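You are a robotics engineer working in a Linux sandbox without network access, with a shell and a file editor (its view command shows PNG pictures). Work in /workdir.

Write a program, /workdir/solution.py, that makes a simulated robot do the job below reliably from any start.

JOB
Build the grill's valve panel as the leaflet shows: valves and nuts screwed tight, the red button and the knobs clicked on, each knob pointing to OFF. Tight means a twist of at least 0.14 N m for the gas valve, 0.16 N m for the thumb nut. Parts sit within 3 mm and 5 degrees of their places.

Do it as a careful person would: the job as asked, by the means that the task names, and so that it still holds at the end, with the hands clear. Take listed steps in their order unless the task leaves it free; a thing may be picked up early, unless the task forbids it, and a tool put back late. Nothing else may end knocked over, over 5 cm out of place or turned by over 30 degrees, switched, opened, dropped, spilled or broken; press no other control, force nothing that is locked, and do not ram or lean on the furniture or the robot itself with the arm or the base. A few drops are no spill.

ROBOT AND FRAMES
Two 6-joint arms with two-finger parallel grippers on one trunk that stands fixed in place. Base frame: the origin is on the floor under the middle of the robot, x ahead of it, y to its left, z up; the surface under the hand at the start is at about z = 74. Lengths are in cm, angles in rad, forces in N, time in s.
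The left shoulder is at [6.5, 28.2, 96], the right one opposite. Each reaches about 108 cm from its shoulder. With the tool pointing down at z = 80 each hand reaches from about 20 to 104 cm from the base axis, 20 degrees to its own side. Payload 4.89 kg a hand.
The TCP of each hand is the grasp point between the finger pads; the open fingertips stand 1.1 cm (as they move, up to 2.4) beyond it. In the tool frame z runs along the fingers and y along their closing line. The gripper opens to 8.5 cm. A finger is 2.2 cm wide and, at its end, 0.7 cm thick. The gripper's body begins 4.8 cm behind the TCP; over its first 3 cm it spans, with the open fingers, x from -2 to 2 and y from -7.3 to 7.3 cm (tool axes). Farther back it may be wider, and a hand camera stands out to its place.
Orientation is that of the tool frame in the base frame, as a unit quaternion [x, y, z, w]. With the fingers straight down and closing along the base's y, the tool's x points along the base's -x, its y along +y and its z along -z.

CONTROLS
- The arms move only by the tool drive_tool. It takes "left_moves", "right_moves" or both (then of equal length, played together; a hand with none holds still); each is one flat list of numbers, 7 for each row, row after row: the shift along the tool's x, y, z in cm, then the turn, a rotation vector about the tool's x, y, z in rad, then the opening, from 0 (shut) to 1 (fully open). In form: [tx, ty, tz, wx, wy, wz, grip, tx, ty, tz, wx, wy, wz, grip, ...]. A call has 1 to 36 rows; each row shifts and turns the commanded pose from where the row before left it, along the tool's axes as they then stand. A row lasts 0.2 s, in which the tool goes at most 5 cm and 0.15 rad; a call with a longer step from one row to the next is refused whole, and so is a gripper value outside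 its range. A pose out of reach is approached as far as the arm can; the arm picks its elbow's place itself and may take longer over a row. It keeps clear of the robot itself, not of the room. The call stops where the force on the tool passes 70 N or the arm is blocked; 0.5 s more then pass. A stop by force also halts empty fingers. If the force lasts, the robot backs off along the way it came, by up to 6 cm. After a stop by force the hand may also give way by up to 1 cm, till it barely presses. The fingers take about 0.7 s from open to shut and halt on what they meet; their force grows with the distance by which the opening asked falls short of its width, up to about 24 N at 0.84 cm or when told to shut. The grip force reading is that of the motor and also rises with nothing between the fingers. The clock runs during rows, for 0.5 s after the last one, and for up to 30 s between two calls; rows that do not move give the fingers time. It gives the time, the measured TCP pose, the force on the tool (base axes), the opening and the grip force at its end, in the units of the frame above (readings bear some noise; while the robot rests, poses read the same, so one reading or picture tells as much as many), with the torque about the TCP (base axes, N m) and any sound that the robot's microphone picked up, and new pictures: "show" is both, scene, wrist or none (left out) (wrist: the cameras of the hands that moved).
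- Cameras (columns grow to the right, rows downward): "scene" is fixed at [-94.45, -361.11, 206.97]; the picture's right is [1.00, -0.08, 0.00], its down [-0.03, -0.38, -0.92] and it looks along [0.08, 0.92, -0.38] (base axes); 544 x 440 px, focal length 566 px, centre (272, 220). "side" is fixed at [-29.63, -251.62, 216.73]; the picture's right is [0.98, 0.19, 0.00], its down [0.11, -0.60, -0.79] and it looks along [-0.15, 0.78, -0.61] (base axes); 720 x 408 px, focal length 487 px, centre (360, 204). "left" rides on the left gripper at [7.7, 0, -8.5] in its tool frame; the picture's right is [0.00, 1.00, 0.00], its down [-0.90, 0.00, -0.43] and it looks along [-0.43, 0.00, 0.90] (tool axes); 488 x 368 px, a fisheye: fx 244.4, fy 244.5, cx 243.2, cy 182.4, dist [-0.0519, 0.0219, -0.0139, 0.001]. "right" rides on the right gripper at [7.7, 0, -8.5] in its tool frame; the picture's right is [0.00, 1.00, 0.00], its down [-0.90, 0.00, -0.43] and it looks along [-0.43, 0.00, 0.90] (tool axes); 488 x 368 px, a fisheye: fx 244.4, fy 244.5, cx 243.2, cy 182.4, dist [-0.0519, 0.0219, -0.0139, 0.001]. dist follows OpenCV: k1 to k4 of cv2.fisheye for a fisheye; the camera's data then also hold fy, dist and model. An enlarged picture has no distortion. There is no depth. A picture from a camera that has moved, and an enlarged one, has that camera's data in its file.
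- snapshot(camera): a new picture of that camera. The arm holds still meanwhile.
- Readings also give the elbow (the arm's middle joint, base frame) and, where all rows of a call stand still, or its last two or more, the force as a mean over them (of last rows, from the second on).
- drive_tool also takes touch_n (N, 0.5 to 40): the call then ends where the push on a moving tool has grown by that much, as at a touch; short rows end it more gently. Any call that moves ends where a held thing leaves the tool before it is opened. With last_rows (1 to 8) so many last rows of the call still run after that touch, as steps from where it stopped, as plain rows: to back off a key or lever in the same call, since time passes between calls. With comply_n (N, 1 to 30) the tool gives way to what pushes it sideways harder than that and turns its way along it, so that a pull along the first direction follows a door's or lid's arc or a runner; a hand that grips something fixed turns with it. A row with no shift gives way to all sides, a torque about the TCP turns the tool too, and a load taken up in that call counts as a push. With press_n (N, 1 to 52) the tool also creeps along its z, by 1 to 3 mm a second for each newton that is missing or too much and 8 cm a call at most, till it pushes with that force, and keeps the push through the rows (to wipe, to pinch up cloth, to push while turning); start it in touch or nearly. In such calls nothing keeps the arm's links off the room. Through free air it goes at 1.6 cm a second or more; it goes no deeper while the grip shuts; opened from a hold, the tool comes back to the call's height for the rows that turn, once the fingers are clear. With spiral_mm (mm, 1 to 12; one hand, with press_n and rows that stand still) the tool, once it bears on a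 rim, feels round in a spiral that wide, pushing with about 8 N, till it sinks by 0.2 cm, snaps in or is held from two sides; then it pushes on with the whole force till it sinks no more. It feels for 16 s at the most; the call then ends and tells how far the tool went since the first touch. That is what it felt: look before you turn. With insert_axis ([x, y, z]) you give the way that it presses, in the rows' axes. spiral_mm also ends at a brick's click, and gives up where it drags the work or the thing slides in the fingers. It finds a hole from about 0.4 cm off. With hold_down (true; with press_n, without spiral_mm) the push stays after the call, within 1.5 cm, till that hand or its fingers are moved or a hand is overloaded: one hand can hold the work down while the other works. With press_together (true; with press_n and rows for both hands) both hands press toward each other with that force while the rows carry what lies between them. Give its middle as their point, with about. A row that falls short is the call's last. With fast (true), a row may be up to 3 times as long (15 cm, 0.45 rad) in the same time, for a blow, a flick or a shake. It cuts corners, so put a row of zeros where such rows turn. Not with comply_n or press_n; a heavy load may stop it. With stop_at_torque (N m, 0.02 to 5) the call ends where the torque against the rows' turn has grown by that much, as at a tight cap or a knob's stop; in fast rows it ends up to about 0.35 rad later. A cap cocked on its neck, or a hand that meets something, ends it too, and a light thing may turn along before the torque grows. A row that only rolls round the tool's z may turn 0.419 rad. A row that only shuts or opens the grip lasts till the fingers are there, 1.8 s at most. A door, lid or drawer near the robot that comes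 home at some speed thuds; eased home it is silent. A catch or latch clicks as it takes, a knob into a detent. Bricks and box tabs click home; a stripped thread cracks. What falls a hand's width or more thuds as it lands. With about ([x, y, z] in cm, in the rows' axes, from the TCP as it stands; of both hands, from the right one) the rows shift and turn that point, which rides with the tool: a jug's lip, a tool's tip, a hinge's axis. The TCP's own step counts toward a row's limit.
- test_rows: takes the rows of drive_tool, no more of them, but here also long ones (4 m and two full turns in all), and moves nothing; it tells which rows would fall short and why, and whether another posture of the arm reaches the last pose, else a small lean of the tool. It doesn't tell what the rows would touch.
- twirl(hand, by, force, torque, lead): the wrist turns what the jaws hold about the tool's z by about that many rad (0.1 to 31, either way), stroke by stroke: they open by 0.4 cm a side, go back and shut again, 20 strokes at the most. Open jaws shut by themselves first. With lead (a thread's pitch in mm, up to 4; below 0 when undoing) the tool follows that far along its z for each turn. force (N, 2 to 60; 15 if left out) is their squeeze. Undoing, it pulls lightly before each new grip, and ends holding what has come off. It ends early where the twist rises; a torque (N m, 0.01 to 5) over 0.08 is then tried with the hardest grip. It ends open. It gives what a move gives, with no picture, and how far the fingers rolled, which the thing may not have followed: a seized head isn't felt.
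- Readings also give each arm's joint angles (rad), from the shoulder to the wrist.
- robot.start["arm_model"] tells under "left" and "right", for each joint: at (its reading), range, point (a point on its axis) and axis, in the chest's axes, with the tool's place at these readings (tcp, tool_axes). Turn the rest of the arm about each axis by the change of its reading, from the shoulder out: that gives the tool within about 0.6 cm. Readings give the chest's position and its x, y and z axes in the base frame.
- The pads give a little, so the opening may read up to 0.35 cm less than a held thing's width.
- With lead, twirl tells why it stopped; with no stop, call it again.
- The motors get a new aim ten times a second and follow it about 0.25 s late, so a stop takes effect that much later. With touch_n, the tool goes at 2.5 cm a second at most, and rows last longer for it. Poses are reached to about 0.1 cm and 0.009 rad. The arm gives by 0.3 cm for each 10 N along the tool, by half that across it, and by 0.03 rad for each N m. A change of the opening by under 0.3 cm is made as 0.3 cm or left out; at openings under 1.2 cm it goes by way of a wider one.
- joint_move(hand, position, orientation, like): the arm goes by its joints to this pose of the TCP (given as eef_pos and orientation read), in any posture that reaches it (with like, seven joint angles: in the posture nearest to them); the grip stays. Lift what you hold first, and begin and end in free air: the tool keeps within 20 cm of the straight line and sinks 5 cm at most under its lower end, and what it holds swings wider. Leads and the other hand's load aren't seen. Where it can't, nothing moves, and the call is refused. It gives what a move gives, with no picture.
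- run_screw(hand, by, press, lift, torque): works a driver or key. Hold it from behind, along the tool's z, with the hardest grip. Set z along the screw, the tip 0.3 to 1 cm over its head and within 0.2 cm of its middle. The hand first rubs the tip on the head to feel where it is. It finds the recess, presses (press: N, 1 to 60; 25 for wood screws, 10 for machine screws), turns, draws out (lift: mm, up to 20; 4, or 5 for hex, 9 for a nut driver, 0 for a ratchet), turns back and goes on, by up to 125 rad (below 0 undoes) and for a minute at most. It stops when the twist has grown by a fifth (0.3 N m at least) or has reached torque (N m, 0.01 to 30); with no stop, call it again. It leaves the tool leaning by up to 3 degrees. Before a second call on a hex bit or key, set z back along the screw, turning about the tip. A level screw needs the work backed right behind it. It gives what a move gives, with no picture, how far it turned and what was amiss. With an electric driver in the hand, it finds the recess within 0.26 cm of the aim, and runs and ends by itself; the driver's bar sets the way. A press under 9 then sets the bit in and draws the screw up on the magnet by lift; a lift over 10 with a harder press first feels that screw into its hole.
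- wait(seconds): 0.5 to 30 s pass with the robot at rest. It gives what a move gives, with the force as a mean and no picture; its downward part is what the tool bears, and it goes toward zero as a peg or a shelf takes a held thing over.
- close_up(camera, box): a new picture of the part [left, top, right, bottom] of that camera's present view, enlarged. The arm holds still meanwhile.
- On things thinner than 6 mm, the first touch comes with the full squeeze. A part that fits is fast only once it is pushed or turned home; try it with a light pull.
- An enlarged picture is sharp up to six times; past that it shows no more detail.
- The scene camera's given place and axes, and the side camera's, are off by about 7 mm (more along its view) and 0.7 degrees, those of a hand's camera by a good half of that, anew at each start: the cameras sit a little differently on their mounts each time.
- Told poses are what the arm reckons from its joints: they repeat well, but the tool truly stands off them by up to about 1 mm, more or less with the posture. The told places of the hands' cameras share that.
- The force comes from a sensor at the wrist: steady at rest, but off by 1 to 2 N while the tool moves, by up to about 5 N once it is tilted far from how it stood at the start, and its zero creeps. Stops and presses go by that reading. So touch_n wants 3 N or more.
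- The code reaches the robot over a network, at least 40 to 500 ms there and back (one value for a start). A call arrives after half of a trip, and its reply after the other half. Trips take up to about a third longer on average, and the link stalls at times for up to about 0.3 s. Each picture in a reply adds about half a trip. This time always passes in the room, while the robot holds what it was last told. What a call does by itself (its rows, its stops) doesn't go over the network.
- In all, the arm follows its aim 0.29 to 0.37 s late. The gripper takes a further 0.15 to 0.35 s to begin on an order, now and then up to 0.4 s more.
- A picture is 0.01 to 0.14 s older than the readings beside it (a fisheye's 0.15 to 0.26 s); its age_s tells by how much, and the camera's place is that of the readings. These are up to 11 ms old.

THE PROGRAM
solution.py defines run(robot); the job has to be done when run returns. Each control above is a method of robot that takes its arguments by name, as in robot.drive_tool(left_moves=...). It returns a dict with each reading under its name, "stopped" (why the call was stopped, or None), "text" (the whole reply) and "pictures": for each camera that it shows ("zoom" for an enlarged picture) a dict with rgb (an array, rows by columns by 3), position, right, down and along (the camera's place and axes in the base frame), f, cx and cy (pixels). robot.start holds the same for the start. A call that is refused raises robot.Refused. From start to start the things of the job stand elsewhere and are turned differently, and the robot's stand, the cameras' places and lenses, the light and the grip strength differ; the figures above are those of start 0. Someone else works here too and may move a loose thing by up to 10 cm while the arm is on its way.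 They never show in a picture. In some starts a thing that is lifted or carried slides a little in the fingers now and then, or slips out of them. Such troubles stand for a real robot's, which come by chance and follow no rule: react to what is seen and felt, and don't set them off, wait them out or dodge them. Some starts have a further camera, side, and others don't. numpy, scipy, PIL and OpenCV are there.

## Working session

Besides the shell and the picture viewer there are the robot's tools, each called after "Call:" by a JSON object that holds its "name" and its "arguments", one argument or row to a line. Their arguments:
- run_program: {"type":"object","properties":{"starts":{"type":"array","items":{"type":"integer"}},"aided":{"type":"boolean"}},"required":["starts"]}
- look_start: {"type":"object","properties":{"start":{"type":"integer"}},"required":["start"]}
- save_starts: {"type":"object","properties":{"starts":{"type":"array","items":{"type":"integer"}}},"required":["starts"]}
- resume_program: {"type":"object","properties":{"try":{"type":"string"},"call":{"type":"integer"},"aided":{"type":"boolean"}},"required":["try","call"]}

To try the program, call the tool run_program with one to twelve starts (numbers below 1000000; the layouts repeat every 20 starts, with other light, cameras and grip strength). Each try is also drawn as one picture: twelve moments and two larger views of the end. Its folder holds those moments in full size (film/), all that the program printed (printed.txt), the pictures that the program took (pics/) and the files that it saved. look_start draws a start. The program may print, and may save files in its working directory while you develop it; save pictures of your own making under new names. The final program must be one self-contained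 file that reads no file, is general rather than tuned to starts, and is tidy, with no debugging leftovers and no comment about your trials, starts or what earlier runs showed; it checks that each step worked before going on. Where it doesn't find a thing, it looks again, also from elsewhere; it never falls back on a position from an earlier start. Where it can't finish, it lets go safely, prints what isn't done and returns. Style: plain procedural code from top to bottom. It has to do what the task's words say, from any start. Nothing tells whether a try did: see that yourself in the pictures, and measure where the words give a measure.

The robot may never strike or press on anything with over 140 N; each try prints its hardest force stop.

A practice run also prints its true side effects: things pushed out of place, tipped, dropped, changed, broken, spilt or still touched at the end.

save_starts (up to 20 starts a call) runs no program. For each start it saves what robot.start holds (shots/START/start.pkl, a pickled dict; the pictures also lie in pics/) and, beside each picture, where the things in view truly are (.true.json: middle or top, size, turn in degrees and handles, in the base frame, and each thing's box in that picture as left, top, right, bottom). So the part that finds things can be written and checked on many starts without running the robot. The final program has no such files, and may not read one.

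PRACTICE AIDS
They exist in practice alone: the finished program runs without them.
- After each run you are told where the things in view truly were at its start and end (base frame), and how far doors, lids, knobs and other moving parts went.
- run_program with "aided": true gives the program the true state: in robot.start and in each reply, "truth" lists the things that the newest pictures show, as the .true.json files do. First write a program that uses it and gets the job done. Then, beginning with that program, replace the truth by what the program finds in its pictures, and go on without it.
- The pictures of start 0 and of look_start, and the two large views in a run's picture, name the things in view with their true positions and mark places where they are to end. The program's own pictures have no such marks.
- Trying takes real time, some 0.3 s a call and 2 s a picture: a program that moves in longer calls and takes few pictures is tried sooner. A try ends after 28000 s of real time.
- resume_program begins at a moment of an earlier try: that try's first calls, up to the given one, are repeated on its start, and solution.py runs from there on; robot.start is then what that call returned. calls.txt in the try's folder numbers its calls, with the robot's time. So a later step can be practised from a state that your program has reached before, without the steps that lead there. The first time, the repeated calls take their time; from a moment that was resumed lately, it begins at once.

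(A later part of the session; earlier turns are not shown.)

```bash
cd /workdir && ls && wc -l src/*.py tools/*.py && cat tools/mk.sh && cat src/a_head.py src/b_geom.py src/c_shape.py src/d_parts.py
```

```text
pics
runs
shots
solution.py
src
start0
tools
view
   10 src/a_head.py
   56 src/b_geom.py
   95 src/c_shape.py
   72 src/d_parts.py
  130 src/e_fit.py
  152 src/f_find.py
  198 src/g_arm.py
   76 src/h_room.py
   93 src/i_look.py
  131 src/j_hand.py
  187 src/k_steps.py
   66 tools/debug.py
   42 tools/dev.py
   38 tools/dims.py
   52 tools/explib.py
   19 tools/layouts.py
   16 tools/mont.py
   27 tools/sift_cal.py
   16 tools/stats.py
    8 tools/sv.py
   15 tools/truth.py
 1499 total
#!/bin/bash
cat /workdir/src/*.py /workdir/tools/debug.py - > /workdir/solution.py
import cv2
import numpy as np
from scipy.spatial import cKDTree
from scipy.spatial.transform import Rotation


class Trouble(Exception):
    """A step did not go as planned."""


# ---------------------------------------------------------------------------
# Poses (4 x 4 matrices, cm)
# ---------------------------------------------------------------------------


def frame(position=(0, 0, 0), turn=(0, 0, 0)):
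    """A pose from a position and a rotation vector."""
    pose = np.eye(4)
    pose[:3, :3] = Rotation.from_rotvec(turn).as_matrix()
    pose[:3, 3] = position
    return pose


def upright(position, yaw=0.0):
    return frame(position, (0, 0, yaw))


def inverse(pose):
    return np.linalg.inv(pose)


def carry(pose, points):
    """Points of the pose's own frame, given in the frame around it."""
    return np.asarray(points, float) @ pose[:3, :3].T + pose[:3, 3]


def shifted(pose, shift):
    moved = pose.copy()
    moved[:3, 3] += shift
    return moved


def yaw_of(pose):
    return np.arctan2(pose[1, 0], pose[0, 0])


def tilt_of(pose):
    return np.arccos(np.clip(pose[2, 2], -1, 1))


def turn_of(pose):
    return Rotation.from_matrix(pose[:3, :3]).as_rotvec()


def wrap(angle):
    return (angle + np.pi) % (2 * np.pi) - np.pi


def norm(vectors):
    return np.linalg.norm(vectors, axis=-1)


def unit(vectors):
    return vectors / (norm(vectors)[..., None] + 1e-12)


# ---------------------------------------------------------------------------
# Shapes: convex solids, with points along their edges
# ---------------------------------------------------------------------------


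def solid(low, high, smooth=False, trust=(1, 1, 1), spacing=0.2):
    """A convex solid between two level outlines that run counter-clockwise.

    trust weighs the edges of its bottom, its sides and its top in a fit.
    """
    low, high = np.asarray(low, float), np.asarray(high, float)
    sides = unit(np.cross(np.roll(low, -1, 0) - low, high - low))
    up = np.array([0.0, 0.0, 1.0])
    edges = []
    for i in range(len(low)):
        k = (i + 1) % len(low)
        for start, end, face, sharp, weight in (
                (low[i], low[k], -up, True, trust[0]),
                (low[i], high[i], sides[i - 1], not smooth, trust[1]),
                (high[i], high[k], up, True, trust[2])):
            count = max(1, round(norm(end - start) / spacing))
            if weight:
                edges += [[*(start + (end - start) * (n + 0.5) / count), *unit(end - start),
                           *sides[i], *face, sharp, weight] for n in range(count)]
    normals = np.vstack([sides, up, -up])
    offsets = np.sum(normals * np.vstack([low, high[0], low[0]]), 1)
    return {"edges": np.reshape(edges, (-1, 14)), "normals": normals, "offsets": offsets,
            "corners": np.vstack([low, high])}


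def outline(radius, z, corners=32):
    angles = (np.arange(corners) + 0.5) * 2 * np.pi / corners
    return np.stack([radius * np.cos(angles), radius * np.sin(angles), np.full(corners, z)], 1)


def cylinder(radius, z0, z1, top=None, trust=(1, 1, 1)):
    return solid(outline(radius, z0), outline(top or radius, z1), True, trust)


def disc(radius, z, trust=1):
    """The rim of a hole in a top face."""
    return cylinder(radius, z - 0.001, z, trust=(0, 0, trust))


def block(x0, x1, y0, y1, z0, z1, trust=(1, 1, 1), spacing=0.4):
    low, high = ([(x0, y0, z), (x1, y0, z), (x1, y1, z), (x0, y1, z)] for z in (z0, z1))
    return solid(low, high, False, trust, spacing)


def placed(shape, pose):
    """The solids of a shape, carried to a pose."""
    moved = []
    for part in shape:
        edges = part["edges"].copy()
        edges[:, :12] = (edges[:, :12].reshape(-1, 3) @ pose[:3, :3].T).reshape(-1, 12)
        edges[:, :3] += pose[:3, 3]
        normals = part["normals"] @ pose[:3, :3].T
        moved.append({"edges": edges, "normals": normals, "corners": carry(pose, part["corners"]),
                      "offsets": part["offsets"] + normals @ pose[:3, 3]})
    return moved


def row(shape, places):
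    """Copies of a shape at places along x."""
    return [part for x in places for part in placed(shape, frame((x, 0, 0)))]


def corners_of(shape, pose):
    return carry(pose, np.vstack([part["corners"] for part in shape]))


def filled(shape):
    """Points that fill a shape."""
    clouds = []
    for part in shape:
        spans = zip(part["corners"].min(0), part["corners"].max(0))
        grid = np.meshgrid(*[np.linspace(low, high, min(40, 2 + int((high - low) / 0.4))) for low, high in spans])
        grid = np.stack(grid, -1).reshape(-1, 3)
        clouds += [part["corners"], grid[np.all(grid @ part["normals"].T < part["offsets"] + 0.01, 1)]]
    return np.vstack(clouds)


def hidden(points, eye, shape):
    """Which points a solid of the shape hides from the eye."""
    covered = np.zeros(len(points), bool)
    for part in shape:
        room = part["offsets"] - 0.012 - points @ part["normals"].T
        rate = (eye - points) @ part["normals"].T
        share = room / np.where(np.abs(rate) < 1e-9, 1e-9, rate)
        enter = np.where(rate < 0, share, 0).max(1)
        leave = np.where(rate >= 0, share, 1).min(1)
        covered |= np.maximum(enter, 0) < np.minimum(leave, 1)
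    return covered


# ---------------------------------------------------------------------------
# The parts and the hand. A part's origin is the middle of its underside.
# ---------------------------------------------------------------------------

TABLE = 74.0

# Along the manifold, and along the plate, whose OFF marks lie toward +y.
STUDS, IGNITER, POSTS = (-8.8, -2.4, 4.0), 9.4, (-13.6, 13.6)


def pin(radius, foot, shoulder, tip, tip_radius):
    """A round pin that narrows from its shoulder to a flat tip."""
    return [cylinder(radius, foot, shoulder, trust=(0.3, 1, 0.3)),
            cylinder(radius, shoulder, tip, top=tip_radius, trust=(0, 0, 1))]


# What the parts go onto, at its height above the manifold's feet.
STUD = [cylinder(0.485, 4.5, 5.55, trust=(0.3, 1, 0)), cylinder(0.4, 5.55, 5.8, trust=(0.3, 1, 1))]
SCREW = pin(0.305, 8.03, 8.63, 8.8, 0.2)
PIN = [disc(0.61, 8.23), *pin(0.305, 8.23, 8.87, 9.13, 0.162)]
STEM = [disc(0.605, 8.4), *pin(0.3, 8.4, 9.48, 9.8, 0.162)]

MANIFOLD = [
    block(-14.5, 14.5, -1.78, 1.78, 0.7, 3.62, trust=(0, 0, 0.15)),
    *row([block(-1.4, 1.4, -5.2, 5.2, 0.1, 0.73, trust=(0, 0, 0.1))], (-11.5, 11.5)),
    *placed([cylinder(0.45, 1.8, 4.4, trust=(0, 0.3, 0.3))], frame((-6.0, 0, 2.25), (-np.pi / 2, 0, 0))),
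    *row([cylinder(1.155, 3.7, 4.5), *STUD], STUDS),
    *row([cylinder(0.65, 3.7, 7.7), *SCREW], POSTS),
    *row([cylinder(0.72, 3.7, 8.0, trust=(1, 1, 0)), cylinder(0.72, 8.0, 8.22, top=0.61, trust=(0, 0.5, 0)), *PIN],
         [IGNITER])]
PLATE = [
    block(-15.3, 15.3, -2.9, 2.9, 0, 1.7, trust=(0, 0, 1)),
    *row([disc(0.82, 1.7)], (*STUDS, IGNITER)),
    *row([disc(0.37, 1.7)], POSTS)]
BOARD = [block(-8.5, 8.5, -2.5, 2.5, 0, 1.0, trust=(0, 0, 1)),
         *row([cylinder(0.9, 1.0, 2.0, trust=(0, 0, 0)), cylinder(0.45, 2.0, 2.6, trust=(0, 0, 0))], (-5.8, 0, 5.8))]
LEAFLET = [solid([(-21, -15.3, 0), (21, -15.3, 0), (21, 4, 0), (-21, 4, 0)],
                 [(-21, -10.4, 26.5), (21, -10.4, 26.5), (21, -10.1, 26.5), (-21, -10.1, 26.5)], spacing=1.0)]
WASHER = [cylinder(1.14, 0, 0.38), disc(0.62, 0.4, trust=0.5)]
VALVE = [
    solid(outline(1.485, 0, 6), outline(1.485, 2.0, 6), spacing=0.15),
    solid(outline(1.485, 2.0, 6), outline(1.2, 2.21, 6), trust=(0, 1, 1), spacing=0.15),
    cylinder(0.735, 2.21, 3.15, trust=(0.5, 1, 0)),
    cylinder(0.735, 3.15, 3.39, top=0.605, trust=(0, 1, 0)),
    *placed(STEM, frame((0, 0, -5.0)))]
NUT = [cylinder(0.75, 0, 0.53, trust=(0.5, 0.5, 0)), cylinder(1.178, 0.53, 1.4), disc(0.342, 1.41)]
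KNOB = [
    cylinder(1.8, 0, 0.46),
    cylinder(1.46, 0.46, 2.2, top=1.51, trust=(0.3, 0.5, 1)),
    block(-0.173, 0.173, 0.1, 1.31, 2.37, 2.38, trust=(0, 0, 1), spacing=0.08)]
BUTTON = [cylinder(0.956, 0, 1.54)]

# What each part goes onto, and the height of its underside once it is home.
SEATS = {"washer": (STUD, 4.53), "valve": (STUD, 4.98), "plate": (STEM, 6.33),
         "nut": (SCREW, 8.03), "knob": (STEM, 8.4), "button": (PIN, 8.4)}
SHAPES = {"manifold": MANIFOLD, "plate": PLATE, "leaflet": LEAFLET, "board": BOARD,
          "washer": WASHER, "valve": VALVE, "nut": NUT, "knob": KNOB, "button": BUTTON}


def finger_tip(width):
    """How far the fingertips stand beyond the TCP at this opening."""
    return np.interp(width, (1.8, 3.0, 4.2, 5.8, 6.8, 8.5), (2.44, 2.39, 2.23, 1.96, 1.71, 1.1))


def finger_shape(width):
    """What hides things from the hand's camera, with a margin, in the tool frame."""
    tip, side, unseen = finger_tip(width), width / 2, (0, 0, 0)
    finger = [block(-1.2, 1.2, side - 0.08, side + 1.0, tip - 4, tip + 0.08, unseen),
              block(-1.6, 1.6, side + 0.3, side + 2.5, tip - 6, tip - 1.8, unseen)]
    return [*finger, *placed(finger, upright((0, 0, 0), np.pi)), block(-2.1, 2.1, -7.3, 7.3, -9, -4.6, unseen)]
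```

```bash
cd /workdir && cat src/e_fit.py src/f_find.py
```

```text
# ---------------------------------------------------------------------------
# Pictures, and fitting a shape's edges to them
# ---------------------------------------------------------------------------


def as_view(picture, tool, width, mount):
    """A picture with what is needed to measure in it; mount is the camera's offset on the hand."""
    told = np.eye(4)
    axes = np.stack([picture["right"], picture["down"], picture["along"]], 1)
    told[:3, :3] = Rotation.from_matrix(axes).as_matrix()
    told[:3, 3] = picture["position"]
    view = {key: picture.get(key) for key in ("rgb", "f", "fy", "cx", "cy", "dist")}
    view.update(told=told, mount=mount, tool=tool, fingers=placed(finger_shape(width), tool),
                tone=cv2.GaussianBlur(np.sqrt(picture["rgb"].astype(np.float32) + 8), (0, 0), 0.9))
    return view


def camera_of(view):
    return view["told"] @ frame(view["mount"][:3], view["mount"][3:])


def project(view, points, camera=None):
    """The pixels of points in the base frame."""
    local = carry(inverse(camera_of(view) if camera is None else camera), points)
    if view["dist"] is None:
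        flat = local[..., :2] / np.maximum(local[..., 2:], 1e-3)
    else:
        angle = np.minimum(np.arctan2(norm(local[..., :2]), local[..., 2]), 1.4)
        bend = np.polyval([*view["dist"][::-1], 1], angle ** 2)
        flat = unit(local[..., :2]) * (angle * bend)[..., None]
    return flat * (view["f"], view["fy"] or view["f"]) + (view["cx"] - 0.5, view["cy"] - 0.5)


def in_picture(view, pixels, margin=3):
    height, width = view["rgb"].shape[:2]
    inside = np.all((pixels > margin) & (pixels < (width - 1 - margin, height - 1 - margin)), -1)
    if view["dist"] is not None:
        inside &= norm(pixels - (view["cx"], view["cy"])) < 0.96 * view["f"]
    return inside


def sample(image, pixels):
    """The image's values at an array of pixels with two or more axes."""
    grid = pixels.reshape(pixels.shape[0], -1, 2).astype(np.float32)
    values = cv2.remap(image, grid[..., 0], grid[..., 1], cv2.INTER_LINEAR, borderMode=cv2.BORDER_REPLICATE)
    return values.reshape(pixels.shape[:-1] + image.shape[2:])


def visible_edges(view, shape, pose, cover=()):
    """Edge points of the shape that the view can show: place, pixel, normal, trust, pixels per cm."""
    edges = np.vstack([part["edges"] for part in shape])
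    eye = camera_of(view)[:3, 3]
    own_eye = carry(inverse(pose), eye)
    facing = [np.sum((own_eye - edges[:, :3]) * edges[:, k:k + 3], 1) > 0 for k in (6, 9)]
    edges = edges[np.where(edges[:, 12] > 0, facing[0] | facing[1], facing[0] ^ facing[1])]
    edges = edges[in_picture(view, project(view, carry(pose, edges[:, :3])))]
    edges = edges[~hidden(edges[:, :3], own_eye, shape)]
    edges = edges[~hidden(carry(pose, edges[:, :3]), eye, [*view["fingers"], *cover])]
    points = carry(pose, edges[:, :3])
    pixels = project(view, points)
    along = (project(view, carry(pose, edges[:, :3] + 0.01 * edges[:, 3:6])) - pixels) / 0.01
    across = unit(np.cross(edges[:, 3:6] @ pose[:3, :3].T, points - eye))
    normals = unit(along[:, ::-1] * (1, -1))
    scale = np.abs(np.sum((project(view, points + 0.01 * across) - pixels) * normals, 1)) / 0.01
    return edges[:, :3], pixels, normals, edges[:, 13] * np.minimum(1, 1.5 * norm(along) / scale), scale


def edge_offsets(view, pixels, normals, spread):
    """How far along each normal the picture has an edge, within about spread pixels, and how surely."""
    reach = int(np.ceil(2.5 * spread.max())) + 2
    steps = np.arange(-reach, reach + 1)
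    lines = pixels[:, None] + steps[:, None] * normals[:, None]
    aside = 1.2 * (normals[:, ::-1] * (1, -1))[:, None]
    profile = sum(sample(view["tone"], lines + k * aside) for k in (-1, 0, 1)) / 3
    slope = norm(profile[:, 2:] - profile[:, :-2]) / 2
    before, here, after = slope[:, :-2], slope[:, 1:-1], slope[:, 2:]
    offsets = steps[2:-2] + np.clip(0.5 * (before - after) / (before - 2 * here + after - 1e-9), -0.5, 0.5)
    strength = np.where((here >= before) & (here > after), here ** 2 / (here ** 2 + 0.12 ** 2), 0)
    weights = strength * np.sqrt(here) * np.exp(-0.5 * (offsets / spread[:, None]) ** 2)
    total = weights.sum(1)
    return (weights * offsets).sum(1) / (total + 1e-9), total / (total + 0.15)


def nudged(pose, change):
    """The pose shifted, and turned about its own origin, along the base axes."""
    moved = shifted(pose, change[:3])
    moved[:3, :3] = frame(turn=change[3:6])[:3, :3] @ pose[:3, :3]
    return moved


def fit(views, shape, pose, freedom, slack=0.3, cover=(), mount_freedom=None):
    """Move the shape till its edges lie on those of the views; gives the pose and the share that match.

    freedom is how far each of the six shifts and turns may be expected to go, slack how far
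    (cm) the edges may be off at first. With mount_freedom, the camera's mount is fitted too.
    """
    freedom = np.concatenate([freedom, np.zeros(6) if mount_freedom is None else mount_freedom])
    free = np.flatnonzero(freedom)
    mount = views[0]["mount"]
    first_pose, first_mount, change = pose, mount.copy(), np.zeros(12)
    match = 0.0
    for width in [*np.geomspace(slack, 0.02, 3 + int(3 * np.log(slack / 0.02))), 0.02, 0.02]:
        system, target = np.diag(freedom[free] ** -2.0), -change[free] / freedom[free] ** 2
        found, sought = 0.0, 1e-9
        for view in views:
            points, pixels, normals, trust, scale = visible_edges(view, shape, pose, cover)
            if len(points) < 4:
                continue
            spread = np.maximum(width * scale, 0.9)
            offsets, sure = edge_offsets(view, pixels, normals, spread)
            rates = []
            for step in 1e-4 * np.eye(12)[free]:
                camera = camera_of(view) @ frame(step[6:9], step[9:])
                moved = project(view, carry(nudged(pose, step), points), camera)
                rates.append(np.sum((moved - pixels) * normals, 1) / 1e-4)
            rates = np.reshape(rates, (len(free), len(points)))
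            weighted = rates * trust * sure / (2 * spread) ** 2
            system, target = system + weighted @ rates.T, target + weighted @ offsets
            found, sought = found + trust @ sure, sought + trust.sum()
        change[free] += np.linalg.solve(system, target)
        pose, match = nudged(first_pose, change), found / max(sought, 12)
        mount[:] = first_mount + change[6:]
    return pose, match


def best_fit(views, shape, poses, freedom, slack, cover=()):
    """The best of the fits from each of the poses."""
    return max((fit(views, shape, pose, freedom, slack, cover) for pose in poses), key=lambda found: found[1])


# ---------------------------------------------------------------------------
# Finding things on the table
# ---------------------------------------------------------------------------

CELL = 0.3
GRID = np.stack(np.meshgrid(np.arange(12, 100, CELL), np.arange(-60, 75, CELL), [TABLE], indexing="ij"), -1)[:, :, 0]

# Logarithms of red to green, green to blue and brightness, less those of the table.
COLOURS = {
    "table": ((-0.06, -0.05, -0.4), (0.05, 0.07, 0.27)),
    "manifold": ((-0.17, -0.28, -0.25), (-0.05, -0.09, 0.35)),
    "plate": ((-0.45, -0.18, -0.6), (-0.16, 0.02, 0.4)),
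    "leaflet": ((-0.4, -0.3, -1.5), (0.0, -0.06, 0.7)),
    "board": ((0.04, 0.06, -0.8), (0.7, 0.25, 0.35)),
    "washer": ((0.22, 0.02, -0.9), (0.7, 0.25, 0.2)),
    "valve": ((-0.05, 0.25, -1.0), (0.3, 1.5, 0.7)),
    "nut": ((-0.14, -0.26, -0.2), (0.0, -0.05, 0.7)),
    "knob": ((-0.18, -0.3, -1.5), (-0.03, -0.08, -0.22)),
    "button": ((0.35, -0.28, -1.0), (1.1, 0.02, 0.2))}
# The patch of colour that a thing shows from above: length, width and height.
PATCHES = {
    "manifold": (29, 3.6, 3.6), "plate": (30.6, 5.8, 1.7), "leaflet": (42, 8, 0), "board": (17, 5, 1.0),
    "washer": (2.2, 2.2, 2.3), "valve": (2.8, 2.8, 1.7), "nut": (2.2, 2.2, 1.3), "knob": (3.0, 3.0, 1.8), "button": (1.8, 1.8, 1.3)}
LYING = frame(turn=(0, np.pi / 2, 0))


def tinted(view):
    """The view's colours against the table's, and which of its pixels can show the table."""
    if "tint" not in view:
        eye, usable = camera_of(view)[:3, 3], np.zeros(view["rgb"].shape[:2], np.uint8)
        usable[in_picture(view, np.indices(usable.shape[::-1]).T)] = 1
        for part in view["fingers"]:
            pixels = project(view, filled([part])).astype(np.int32)
            cv2.fillConvexPoly(usable, cv2.convexHull(pixels), 0)
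        red, green, blue = cv2.split(np.log(cv2.GaussianBlur(view["rgb"].astype(np.float32), (0, 0), 0.8) + 12))
        tint = cv2.merge([red - green, green - blue, green])
        pixels = project(view, GRID[45:190:3, 110:350:3])
        near = (sample(usable, pixels) > 0) & (norm(GRID[45:190:3, 110:350:3, :2] - eye[:2]) < 35)
        colours = sample(tint, pixels)[near]
        typical = np.median(colours, 0)
        for reach in (0.1, 0.05, 0.03):
            misfit = norm((colours - typical)[:, :2])
            typical = np.median(colours[misfit <= max(reach, np.percentile(misfit, 20))], 0)
        view.update(tint=tint - typical, usable=cv2.erode(usable, np.ones((7, 7))).astype(np.float32))
    return view["tint"], view["usable"]


def top_views(views, colour, height):
    """For each view and each cell of the grid: whether it has the colour at that height, and the view's weight."""
    shares, weights = [], []
    for view in views:
        tint, usable = tinted(view)
        points, (low, high) = GRID + (0, 0, height), COLOURS[colour]
        pixels = project(view, points)
        shares.append(sample(np.all((tint > low) & (tint < high), -1).astype(np.float32), pixels))
        weights.append(sample(usable, pixels) * unit(camera_of(view)[:3, 3] - points)[..., 2] ** 12)
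    return np.array(shares), np.array(weights, np.float32)


def top_view(views, colour, height):
    shares, weights = top_views(views, colour, height)
    return np.sum(shares * weights, 0) / (weights.sum(0) + 0.01)


def likely_places(views, kind, allowed, lift=0.0):
    """Poses on the table, best first, over which a patch like this kind's stands out."""
    length, width, height = PATCHES[kind]
    share, bare = top_view(views, kind, height + lift), top_view(views, "table", height + lift)
    reach = np.arange(-int((length / 2 + 3) / CELL), int((length / 2 + 3) / CELL) + 1) * CELL
    x, y = np.meshgrid(reach, reach, indexing="ij")
    yaws, scores = np.arange(0, np.pi, 0.04) if length > width else [0.0], []
    for yaw in yaws:
        along, across = x * np.cos(yaw) + y * np.sin(yaw), y * np.cos(yaw) - x * np.sin(yaw)
        outside = np.maximum(abs(along) - length / 2, abs(across) - width / 2)
        if length == width:
            outside = np.hypot(x, y) - width / 2
        rim = (outside > 0.3) & (outside < 1.8) & ((across > 0) | (kind != "leaflet"))
        inner, rim = (outside < 0) / np.sum(outside < 0), rim / rim.sum()
        around = 1 if kind == "washer" else np.minimum(1, 0.2 + 1.2 * cv2.filter2D(bare, -1, rim))
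        scores.append(cv2.filter2D(share, -1, inner - rim) * around)
    score, turn, places = np.max(scores, 0) * allowed, np.argmax(scores, 0), []
    while len(places) < 8 and score.max() > 0.15:
        cell = np.unravel_index(score.argmax(), score.shape)
        places.append((upright(GRID[cell], yaws[turn[cell]]), score[cell]))
        score[norm(GRID - GRID[cell]) < max(width, length / 2)] = 0
    return places


def resting_poses(kind, place):
    """The ways in which a thing may rest where its patch was seen."""
    if kind in ("manifold", "plate"):
        return [place, place @ upright((0, 0, 0), np.pi)]
    if kind == "washer":
        return [shifted(place, (0, 0, 2.0))]
    if kind == "valve":
        lying = frame((-1.3, 0, 1.286)) @ LYING
        return ([place @ upright((0, 0, 0), yaw) @ lying for yaw in np.arange(16) * np.pi / 8]
                + [place @ upright((0, 0, 0), yaw) for yaw in np.arange(3) * np.pi / 9])
    return [place]


def nearest_views(views, pose, count):
    seeing = [view for view in views if sample(tinted(view)[1], project(view, pose[None, None, :3, 3]))[0, 0] > 0.5]
    return sorted(seeing, key=lambda view: norm((camera_of(view) - pose)[:2, 3]))[:count]


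def footprint(things, margin):
    """The cells of the grid under or near these things."""
    free = np.ones(GRID.shape[:2], np.uint8)
    for thing in things:
        for part in thing["shape"]:
            cells = (corners_of([part], thing["pose"]) - GRID[0, 0])[:, 1::-1] / CELL
            cv2.fillConvexPoly(free, cv2.convexHull(np.round(cells).astype(np.int32)), 0)
    return cv2.distanceTransform(free, cv2.DIST_L2, 5) * CELL <= margin


def candidates(views, kind, shape, places):
    """Things of this kind fitted at the places, the most convincing first."""
    found = []
    for place, score in places:
        near = nearest_views(views, place, 2)
        if near and score > 0.3:
            pose, match = best_fit(near, shape, resting_poses(kind, place), (1, 1, 0.1, 0, 0, 0.2), 0.4)
            found.append({"kind": kind, "shape": shape, "pose": pose, "match": match, "score": score})
    return sorted(found, key=lambda thing: -thing["match"] * thing["score"])


def find_things(views, assembly, loose):
    """The manifold with all that is mounted on it, the furnishings, and the loose parts named in the list."""
    if "plate" in loose:
        places = likely_places(views, "manifold", True)
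    else:
        places = likely_places(views, "plate", True, SEATS["plate"][1])
    things = candidates(views, "manifold", assembly, places[:2])[:1]
    for kind in ("plate", "leaflet", "board", "washer", "valve", "button", "knob", "nut"):
        count = loose.count(kind) if kind in SEATS else 1
        if count:
            taken = footprint([thing for thing in things if (thing["kind"], kind) != ("board", "washer")], 0.6)
            things += candidates(views, kind, SHAPES[kind], likely_places(views, kind, ~taken)[:count + 1])[:count]
    return things


def clutter_of(views, things):
    """Points over whatever else stands on the table; the wider it is, the taller it is taken to be."""
    shares, weights = top_views(views, "table", 0)
    bare = np.take_along_axis(shares, weights.argmax(0)[None], 0)[0] > 0.5
    tall = [thing for thing in things if thing["kind"] == "manifold"]
    taken = ~bare & (weights.max(0) > 0.02) & ~footprint(things, 1.5) & ~footprint(tall, 4.5)
    depth = cv2.distanceTransform(taken.astype(np.uint8), cv2.DIST_L2, 5) * CELL
    return GRID[taken] + np.outer(np.minimum(3 + 1.8 * depth[taken], 28), (0, 0, 1))
```

```bash
cd /workdir && cat src/g_arm.py src/h_room.py src/i_look.py
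```

```text
# ---------------------------------------------------------------------------
# Moving the arms
# ---------------------------------------------------------------------------

DOWN = np.diag([-1.0, 1.0, -1.0, 1.0])
FULL_WIDTH = 8.5


def pointing_down(position, yaw=0.0):
    """The tool's pose with the fingers down; at yaw 0 the camera is on the robot's side."""
    return upright(position, yaw) @ DOWN


def note(arm, reply):
    """Keep the arm's readings from a reply."""
    side = arm["side"]
    arm["tool"] = frame(reply[side + "_eef_pos"], Rotation.from_quat(reply[side + "_orientation"]).as_rotvec())
    arm["joints"] = np.array(reply[side + "_joint angles"])
    arm["width"] = reply[side + "_grip_width"]
    arm["force"] = np.array(reply[side + "_force"])
    arm["torque"] = np.array(reply[side + "_torque"])
    arm["heard"] += str(reply.get("heard", ""))
    return reply


def new_arm(robot, side):
    model, chest = robot.start["arm_model"][side], np.array(robot.start["chest position"])
    arm = {"robot": robot, "side": side, "outward": 1 if side == "left" else -1, "model": model, "chest": chest,
           "base": chest + model["point"][0], "mount": np.zeros(6), "calibrated": False, "opening": FULL_WIDTH,
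           "load": None, "heard": "", "swing": 0.0, "barred": []}
    note(arm, robot.start)
    arm["aim"] = arm["tool"]
    return arm


def holds(arm, kind):
    return arm["load"] is not None and arm["load"]["kind"] == kind


def linkage(arm, joints):
    """The tool's pose, and a point and the axis of each joint, at these joint angles."""
    model, carried, points, axes = arm["model"], frame(arm["chest"]), [], []
    for point, axis, turn in zip(np.array(model["point"]), np.array(model["axis"]), joints - model["at"]):
        points.append(carry(carried, point))
        axes.append(carried[:3, :3] @ axis)
        step = np.eye(4)
        step[:3, :3] = cv2.Rodrigues(axis * turn)[0]
        step[:3, 3] = point - step[:3, :3] @ point
        carried = carried @ step
    tool = frame(model["tcp"])
    tool[:3, :3] = np.transpose(model["tool_axes"])
    return carried @ tool, np.array(points), np.array(axes)


def joints_for(arm, goal):
    """Joint angles for a tool pose, in the posture that the arm began in; None if it is too far."""
    joints = np.array(arm["model"]["at"])
    tool, points, axes = linkage(arm, joints)
    bearings = [np.arctan2(*(pose[1::-1, 3] - points[0, 1::-1])) for pose in (tool, goal)]
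    joints[0] += axes[0, 2] * (bearings[1] - bearings[0])
    joints[6] += turn_of(inverse(linkage(arm, joints)[0]) @ goal)[2] * np.sign(axes[6] @ tool[:3, 2])
    for _ in range(25):
        tool, points, axes = linkage(arm, joints)
        miss = np.concatenate([(goal - tool)[:3, 3] / 40, turn_of(goal @ inverse(tool))])
        if norm(miss) < 1e-4:
            joints[6] = wrap(joints[6])
            return joints
        rates = np.vstack([np.cross(axes, tool[:3, 3] - points).T / 40, axes.T])
        step = np.linalg.solve(rates.T @ rates + 1e-4 * np.eye(7), rates.T @ miss)
        joints += step * min(1, 0.5 / np.abs(step).max())
    return None


def reaches(arm, tool):
    """Whether the joints allow this pose, with the wrist clear of the table and of the other arm's base."""
    joints = joints_for(arm, tool)
    ways = [offset(tool, pose) for pose in arm["barred"]]
    if joints is None or any(norm(way[:2]) < 4 and norm(way[3:]) < 0.3 for way in ways):
        return False
    low, high = np.transpose(arm["model"]["range"])
    spare, wrist = np.array([0.1, 0.1, -1, 0.04, 0.1, 0.1, 0.15]), linkage(arm, joints)[1][4:]
    return (np.all((joints > low + spare) & (joints < high - spare)) and wrist[0, 2] > TABLE + 14
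            and norm(wrist[:, :2] - arm["base"][:2] * (1, -1)).min() > 20)


def rows_for(arm, poses):
    steps = [inverse(before) @ pose for before, pose in zip([arm["aim"], *poses], poses)]
    rows = [[*step[:3, 3], *turn_of(step), arm["opening"] / FULL_WIDTH] for step in steps]
    return {arm["side"] + "_moves": np.ravel(rows).tolist()}


def offset(pose, goal):
    """The shift and the turn, along the base axes, from the pose to the goal."""
    return np.concatenate([(goal - pose)[:3, 3], turn_of(goal @ inverse(pose))])


def drive(arm, poses, **options):
    """Play a list of tool poses as rows, at the arm's present opening; gives the last reply."""
    for first in range(0, len(poses), 36):
        batch = poses[first:first + 36]
        reply = note(arm, arm["robot"].drive_tool(**rows_for(arm, batch), **options))
        lag = offset(batch[-1], arm["tool"])
        if reply["stopped"] or "press_n" in options or norm(lag[:3]) > 0.2 or norm(lag[3:]) > 0.012:
            arm["aim"] = arm["tool"]
        else:
            arm["aim"] = nudged(batch[-1], 0.25 * lag)
        if reply["stopped"] or norm(lag[:3]) > 1 or norm(lag[3:]) > 0.1:
            break
    return reply


def line(arm, start, goal, pace):
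    """Poses along a straight line, pace cm apart at most; the wrist turns the way that its joints allow."""
    way = offset(start, goal)
    ends = [joints_for(arm, pose) if norm(way[:2]) > 5 or norm(way[3:]) > 0.3 else None for pose in (start, goal)]
    by_joints = ends[0] is not None and ends[1] is not None
    sweep = norm(way[3:]) + (np.sum(np.abs(ends[1] - ends[0])[[0, 5, 6]]) if by_joints else 0)
    fine = []
    for share in np.linspace(0, 1, 4 + int(norm(way[:3]) / pace * 4 + sweep / 0.03))[1:-1]:
        pose = nudged(start, share * way)
        if by_joints:
            pose[:3, :3] = linkage(arm, ends[0] + share * (ends[1] - ends[0]))[0][:3, :3]
        fine.append(pose)
    poses = [start]
    for pose, following in zip(fine, [*fine[1:], goal]):
        step = offset(poses[-1], following)
        if norm(step[:3]) > pace or norm(step[3:]) > 0.14:
            poses.append(pose)
    return [*poses[1:], goal]


def route(arm, goals, pace):
    poses = [arm["aim"]]
    for goal in goals:
        poses += line(arm, poses[-1], goal, pace)
    return poses[1:]


def move(arm, *goals, pace=4.0, rest=1):
    """Go through the goals in straight lines and rest some rows at the last."""
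    reply = drive(arm, route(arm, goals, pace) + [goals[-1]] * rest)
    if not reply["stopped"] and 0.3 < norm(offset(arm["tool"], goals[-1])[:3]) < 1.5:
        reply = drive(arm, route(arm, goals[-1:], pace) + [goals[-1]] * rest)
    miss = offset(arm["tool"], goals[-1])
    if reply["stopped"] or norm(miss[:3]) > 0.6 or norm(miss[3:]) > 0.06:
        arm["barred"] += [] if reply["stopped"] else goals[-1:]
        raise Trouble(f"the {arm['side']} hand stopped short: {reply['stopped'] or 'out of reach'}")


def feel(arm, goal, force, pace):
    """Go toward the goal till the tool meets something; gives how far above the goal it ended."""
    drive(arm, route(arm, [goal], pace), touch_n=force)
    return (arm["tool"] - goal)[2, 3]


def press(arm, force, **options):
    """Push down with this force; the arm gives by 0.03 cm for each newton."""
    drive(arm, [arm["aim"]] * 6, press_n=force, **options)
    arm["aim"] = shifted(arm["tool"], (0, 0, -0.03 * arm["force"][2]))


def set_fingers(arm, width):
    arm["opening"] = min(width, FULL_WIDTH)
    drive(arm, [arm["aim"]] * 3)


def settle(arm, goal):
    """Go to the goal and trim the tool's place till it reads within a few tenths of a millimetre."""
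    move(arm, goal, pace=1.5)
    for _ in range(3):
        miss = offset(arm["tool"], goal)
        if norm(miss[:2]) < 0.06 and norm(miss[3:]) < (0.005 if holds(arm, "plate") else 0.012):
            return
        drive(arm, [nudged(arm["aim"], 0.7 * miss)])


def snapshot(arm):
    picture = arm["robot"].snapshot(camera=arm["side"])["pictures"][arm["side"]]
    arm["lens"] = as_view(picture, arm["tool"], arm["width"], arm["mount"])
    if arm["load"]:
        arm["lens"]["fingers"] += placed(arm["load"]["shape"], arm["tool"] @ arm["hold"])
    arm["camera"] = inverse(arm["tool"]) @ arm["lens"]["told"]
    return arm["lens"]


def close_up(arm, points, margin=0.8):
    """An enlarged picture that holds the points, with a margin in cm."""
    lens, camera = arm["lens"], arm["tool"] @ arm["camera"] @ frame(arm["mount"][:3], arm["mount"][3:])
    pixels = project(lens, points, camera)
    middle = (pixels.min(0) + pixels.max(0)) / 2
    half = max(40, np.ptp(pixels, axis=0).max() / 2 + margin * lens["f"] / norm(points - camera[:3, 3]).min())
    size = np.array(lens["rgb"].shape[1::-1])
    middle = np.clip(middle, 20, size - 20)
    box = np.concatenate([np.maximum(middle - half, 0), np.minimum(middle + half, size)])
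    picture = arm["robot"].close_up(camera=arm["side"], box=[int(x) for x in box])["pictures"]["zoom"]
    return as_view(picture, arm["tool"], arm["width"], arm["mount"])


# ---------------------------------------------------------------------------
# Room for the hand
# ---------------------------------------------------------------------------

HIGH = TABLE + 32
AMPLE = 1.5


def hand_balls(width):
    """Balls (x, y, z, radius) that fill the hand, in the tool frame."""
    tip = finger_tip(width)
    finger = ((0.38, 0.4, 0.42, 0.7), (0.38, 0.4, 0.42, 0), (0.62, 1.2, 0.65, 0.5),
              (0.7, 2.2, 0.72, 0.45), (0.78, 3.3, 0.8, 0.5), (2.0, 5.0, 1.35, 0.6))
    balls = [(i * x, k * (width / 2 + y), tip - back, radius)
             for y, back, radius, x in finger for i in (-1, 1) for k in (-1, 1)]
    palm = [(0, y, -6.8, 2.1) for y in (-5.2, -2.6, 0, 2.6, 5.2)]
    body = [(0, 0, -10.5, 3.9), (0, 0, -14, 3.9), (0, 0, -18, 4.2), (0, 0, -24.2, 6)]
    cable = [(-4.3, 0, -9.2, 1.4), (-4.3, 0, -11.2, 1.4)]
    camera = [(8.2, -0.8, -9.8, 2.1), (8.2, 0.8, -9.8, 2.1), (5.2, 0, -11.5, 1.8)]
    return np.array(balls + palm + body + cable + camera)


def obstacles(bench, without=None):
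    clouds = [carry(thing["pose"], filled(thing["shape"])) for thing in bench["things"] if thing is not without]
    return cKDTree(np.vstack([*clouds, bench["clutter"]]))


def clearance(room, pose, balls):
    return np.min(room.query(carry(pose, balls[:, :3]), distance_upper_bound=10)[0] - balls[:, 3])


def roomiest(arm, room, tools, width):
    """Of the tool poses within reach, the one that leaves the hand most room, and that room."""
    balls = hand_balls(width)
    gaps = np.array([min(clearance(room, tool, balls), AMPLE) for tool in tools])
    for k in np.argsort([0.1 * norm(turn_of(tool @ DOWN)) for tool in tools] - gaps):
        if reaches(arm, tools[k]) and reaches(arm, shifted(tools[k], (0, 0, 8))):
            return tools[k], gaps[k]
    return None, -np.inf


def raised(pose, height):
    return shifted(pose, (0, 0, max(0, height - pose[2, 3])))


def park(arm, swing=0.0):
    """Rest the hand at its own side, with the arm swung back by that much."""
    spots = [upright(arm["base"], turn * arm["outward"]) @ pointing_down((47, 17 * arm["outward"], HIGH - arm["base"][2]))
             for turn in np.linspace(arm["swing"], swing, 2 + int(abs(swing - arm["swing"]) / 0.3))]
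    if norm(offset(arm["tool"], spots[-1])) > 1:
        move(arm, raised(arm["aim"], HIGH), *spots)
        arm["swing"] = swing


def call_on(bench, arm, goal):
    """Clear the way for this arm: the other one parks, and swings back if the goal is near its shoulder."""
    other = next(other for other in bench["arms"] if other is not arm)
    park(other, 1.75 if norm(goal[:2, 3] - other["base"][:2]) < 52 else other["swing"])
    if arm["swing"]:
        park(arm)


def travel(bench, arm, goal):
    """Go up, across and down to the goal, as high as it takes to clear everything."""
    call_on(bench, arm, goal)
    room, balls = obstacles(bench, arm["load"]), hand_balls(max(arm["width"], arm["opening"]))
    if arm["load"]:
        corners = corners_of(arm["load"]["shape"], arm["hold"])[::4]
        balls = np.vstack([balls, np.pad(corners, ((0, 0), (0, 1)))])
    for height in np.arange(TABLE + 9, HIGH + 4, 3):
        stops = [raised(arm["aim"], height), raised(goal, height)]
        if all(clearance(room, pose, balls) > 2 for pose in [stops[0], *line(arm, *stops, 2)]):
            break
    move(arm, *stops, goal, rest=2)


# ---------------------------------------------------------------------------
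# Looking at the table and at single things
# ---------------------------------------------------------------------------

GOOD_MATCH = 0.55
LEVEL = (0.5, 0.5, 0.1, 0, 0, 0.1)
ANY_WAY = (0.3, 0.3, 0.2, 0.05, 0.05, 0.1)


def first(bench, kind):
    return next((thing for thing in bench["things"] if thing["kind"] == kind), None)


def take_stock(bench):
    """Note what lies where in the pictures of the last survey."""
    things = find_things(bench["views"], bench["assembly"], [kind for kind, _ in bench["todo"]])
    loads = [arm["load"] for arm in bench["arms"] if arm["load"]]
    bench["things"], bench["clutter"] = loads + things, clutter_of(bench["views"], things)
    bench["spots"] += [corners_of(thing["shape"], thing["pose"]) for thing in things if thing["kind"] != "leaflet"]
    if not first(bench, "manifold"):
        raise Trouble("the manifold is not to be seen")


def survey(bench):
    """Photograph the table from above with both hands, from other places each time."""
    turn = 2.4 * bench["surveys"]
    ahead, aside = min(bench["surveys"], 1) * np.array([4 * np.cos(turn), 5 * np.sin(turn)])
    bench["views"], bench["surveys"] = [], bench["surveys"] + 1
    for arm in bench["arms"]:
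        for x, y in ((63, 36), (63, 10), (41, 10), (41, 36)):
            spot = pointing_down((x + ahead, (y + aside) * arm["outward"], HIGH))
            call_on(bench, arm, spot)
            move(arm, raised(arm["aim"], HIGH), spot, rest=2)
            bench["views"].append(snapshot(arm))
    take_stock(bench)


def half_views(arm, pose, top):
    """Enlarged pictures of the two halves of the plate or the manifold."""
    return [close_up(arm, carry(pose, [(x, y, top) for x in (0, end) for y in (-2.9, 2.9)])) for end in (-15, 15)]


def calibrate(bench, arm):
    """Find how the camera sits on the hand, from views of the plate with the hand turned and tilted."""
    plate, pairs = first(bench, "plate"), []
    if plate is None:
        raise Trouble("the plate is not to be seen")
    side = np.copysign(1.5, plate["pose"][1, 3])
    for yaw, lean in ((-side, 0), (0, 0), (side, 0), (side, -0.5)):
        travel(bench, arm, upright(plate["pose"][:3, 3], yaw) @ frame(turn=(0, lean, 0)) @ pointing_down((0, 0, 14)))
        pairs.append(half_views(arm, plate["pose"], 1.7))
    arm["mount"][:] = 0
    pose = fit(sum(pairs, []), PLATE, plate["pose"], (1, 1, 0.15, 0, 0, 0.1), 0.7,
               mount_freedom=(0.4, 0.4, 0.4, 0.01, 0.01, 0.01))[0]
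    for pair in pairs:
        own_pose, match = fit(pair, PLATE, pose, LEVEL, 0.15)
        if match < GOOD_MATCH or norm(offset(pose, own_pose)) > 0.25:
            arm["mount"][:] = 0
            raise Trouble("the pictures of the plate disagree")
    plate["pose"], arm["calibrated"] = pose, True


def pointer_found(view, pose):
    """The knob's pose, turned so that its pointer lies on the bright mark."""
    yaws = np.arange(0, 2 * np.pi, 0.04)
    marks = [carry(pose @ upright((0, 0, 0), yaw), [(0, y, 2.38) for y in (0.5, 0.7, 0.9, 1.1)]) for yaw in yaws]
    brightness = sample(view["tone"], project(view, np.array(marks))).sum((1, 2))
    smooth = sum(np.roll(brightness, k) for k in range(-4, 5))
    return pose @ upright((0, 0, 0), yaws[smooth.argmax()])


def measure(arm, thing, freedom=LEVEL):
    """Correct a thing's pose from enlarged pictures."""
    kind, shape, pose = thing["kind"], thing["shape"], thing["pose"]
    views = half_views(arm, pose, 1.7) if kind == "plate" else [close_up(arm, corners_of(shape, pose), 1.5)]
    pose, match = best_fit(views, shape, resting_poses(kind, pose) if kind == "plate" else [pose], freedom, 0.5)
    if kind == "knob":
        pose, match = fit(views, shape, pointer_found(views[0], pose), freedom, 0.08)
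    if match < GOOD_MATCH:
        raise Trouble(f"the {kind} is not where it should be")
    thing["pose"] = pose


def measure_manifold(bench, arm, pivot, cover=()):
    """Correct the pose of the manifold, which may have turned about a place along it; gives whether it was found."""
    manifold, about = first(bench, "manifold"), frame((pivot, 0, 0))
    poses = [manifold["pose"] @ about @ upright((0, 0, 0), turn) @ inverse(about) for turn in np.arange(-3, 2) * 0.045]
    pose, match = best_fit(half_views(arm, manifold["pose"], 6.5), manifold["shape"], poses, LEVEL, 0.35, cover)
    if match > GOOD_MATCH + 0.05:
        manifold["pose"] = pose
    return match > GOOD_MATCH + 0.05
```

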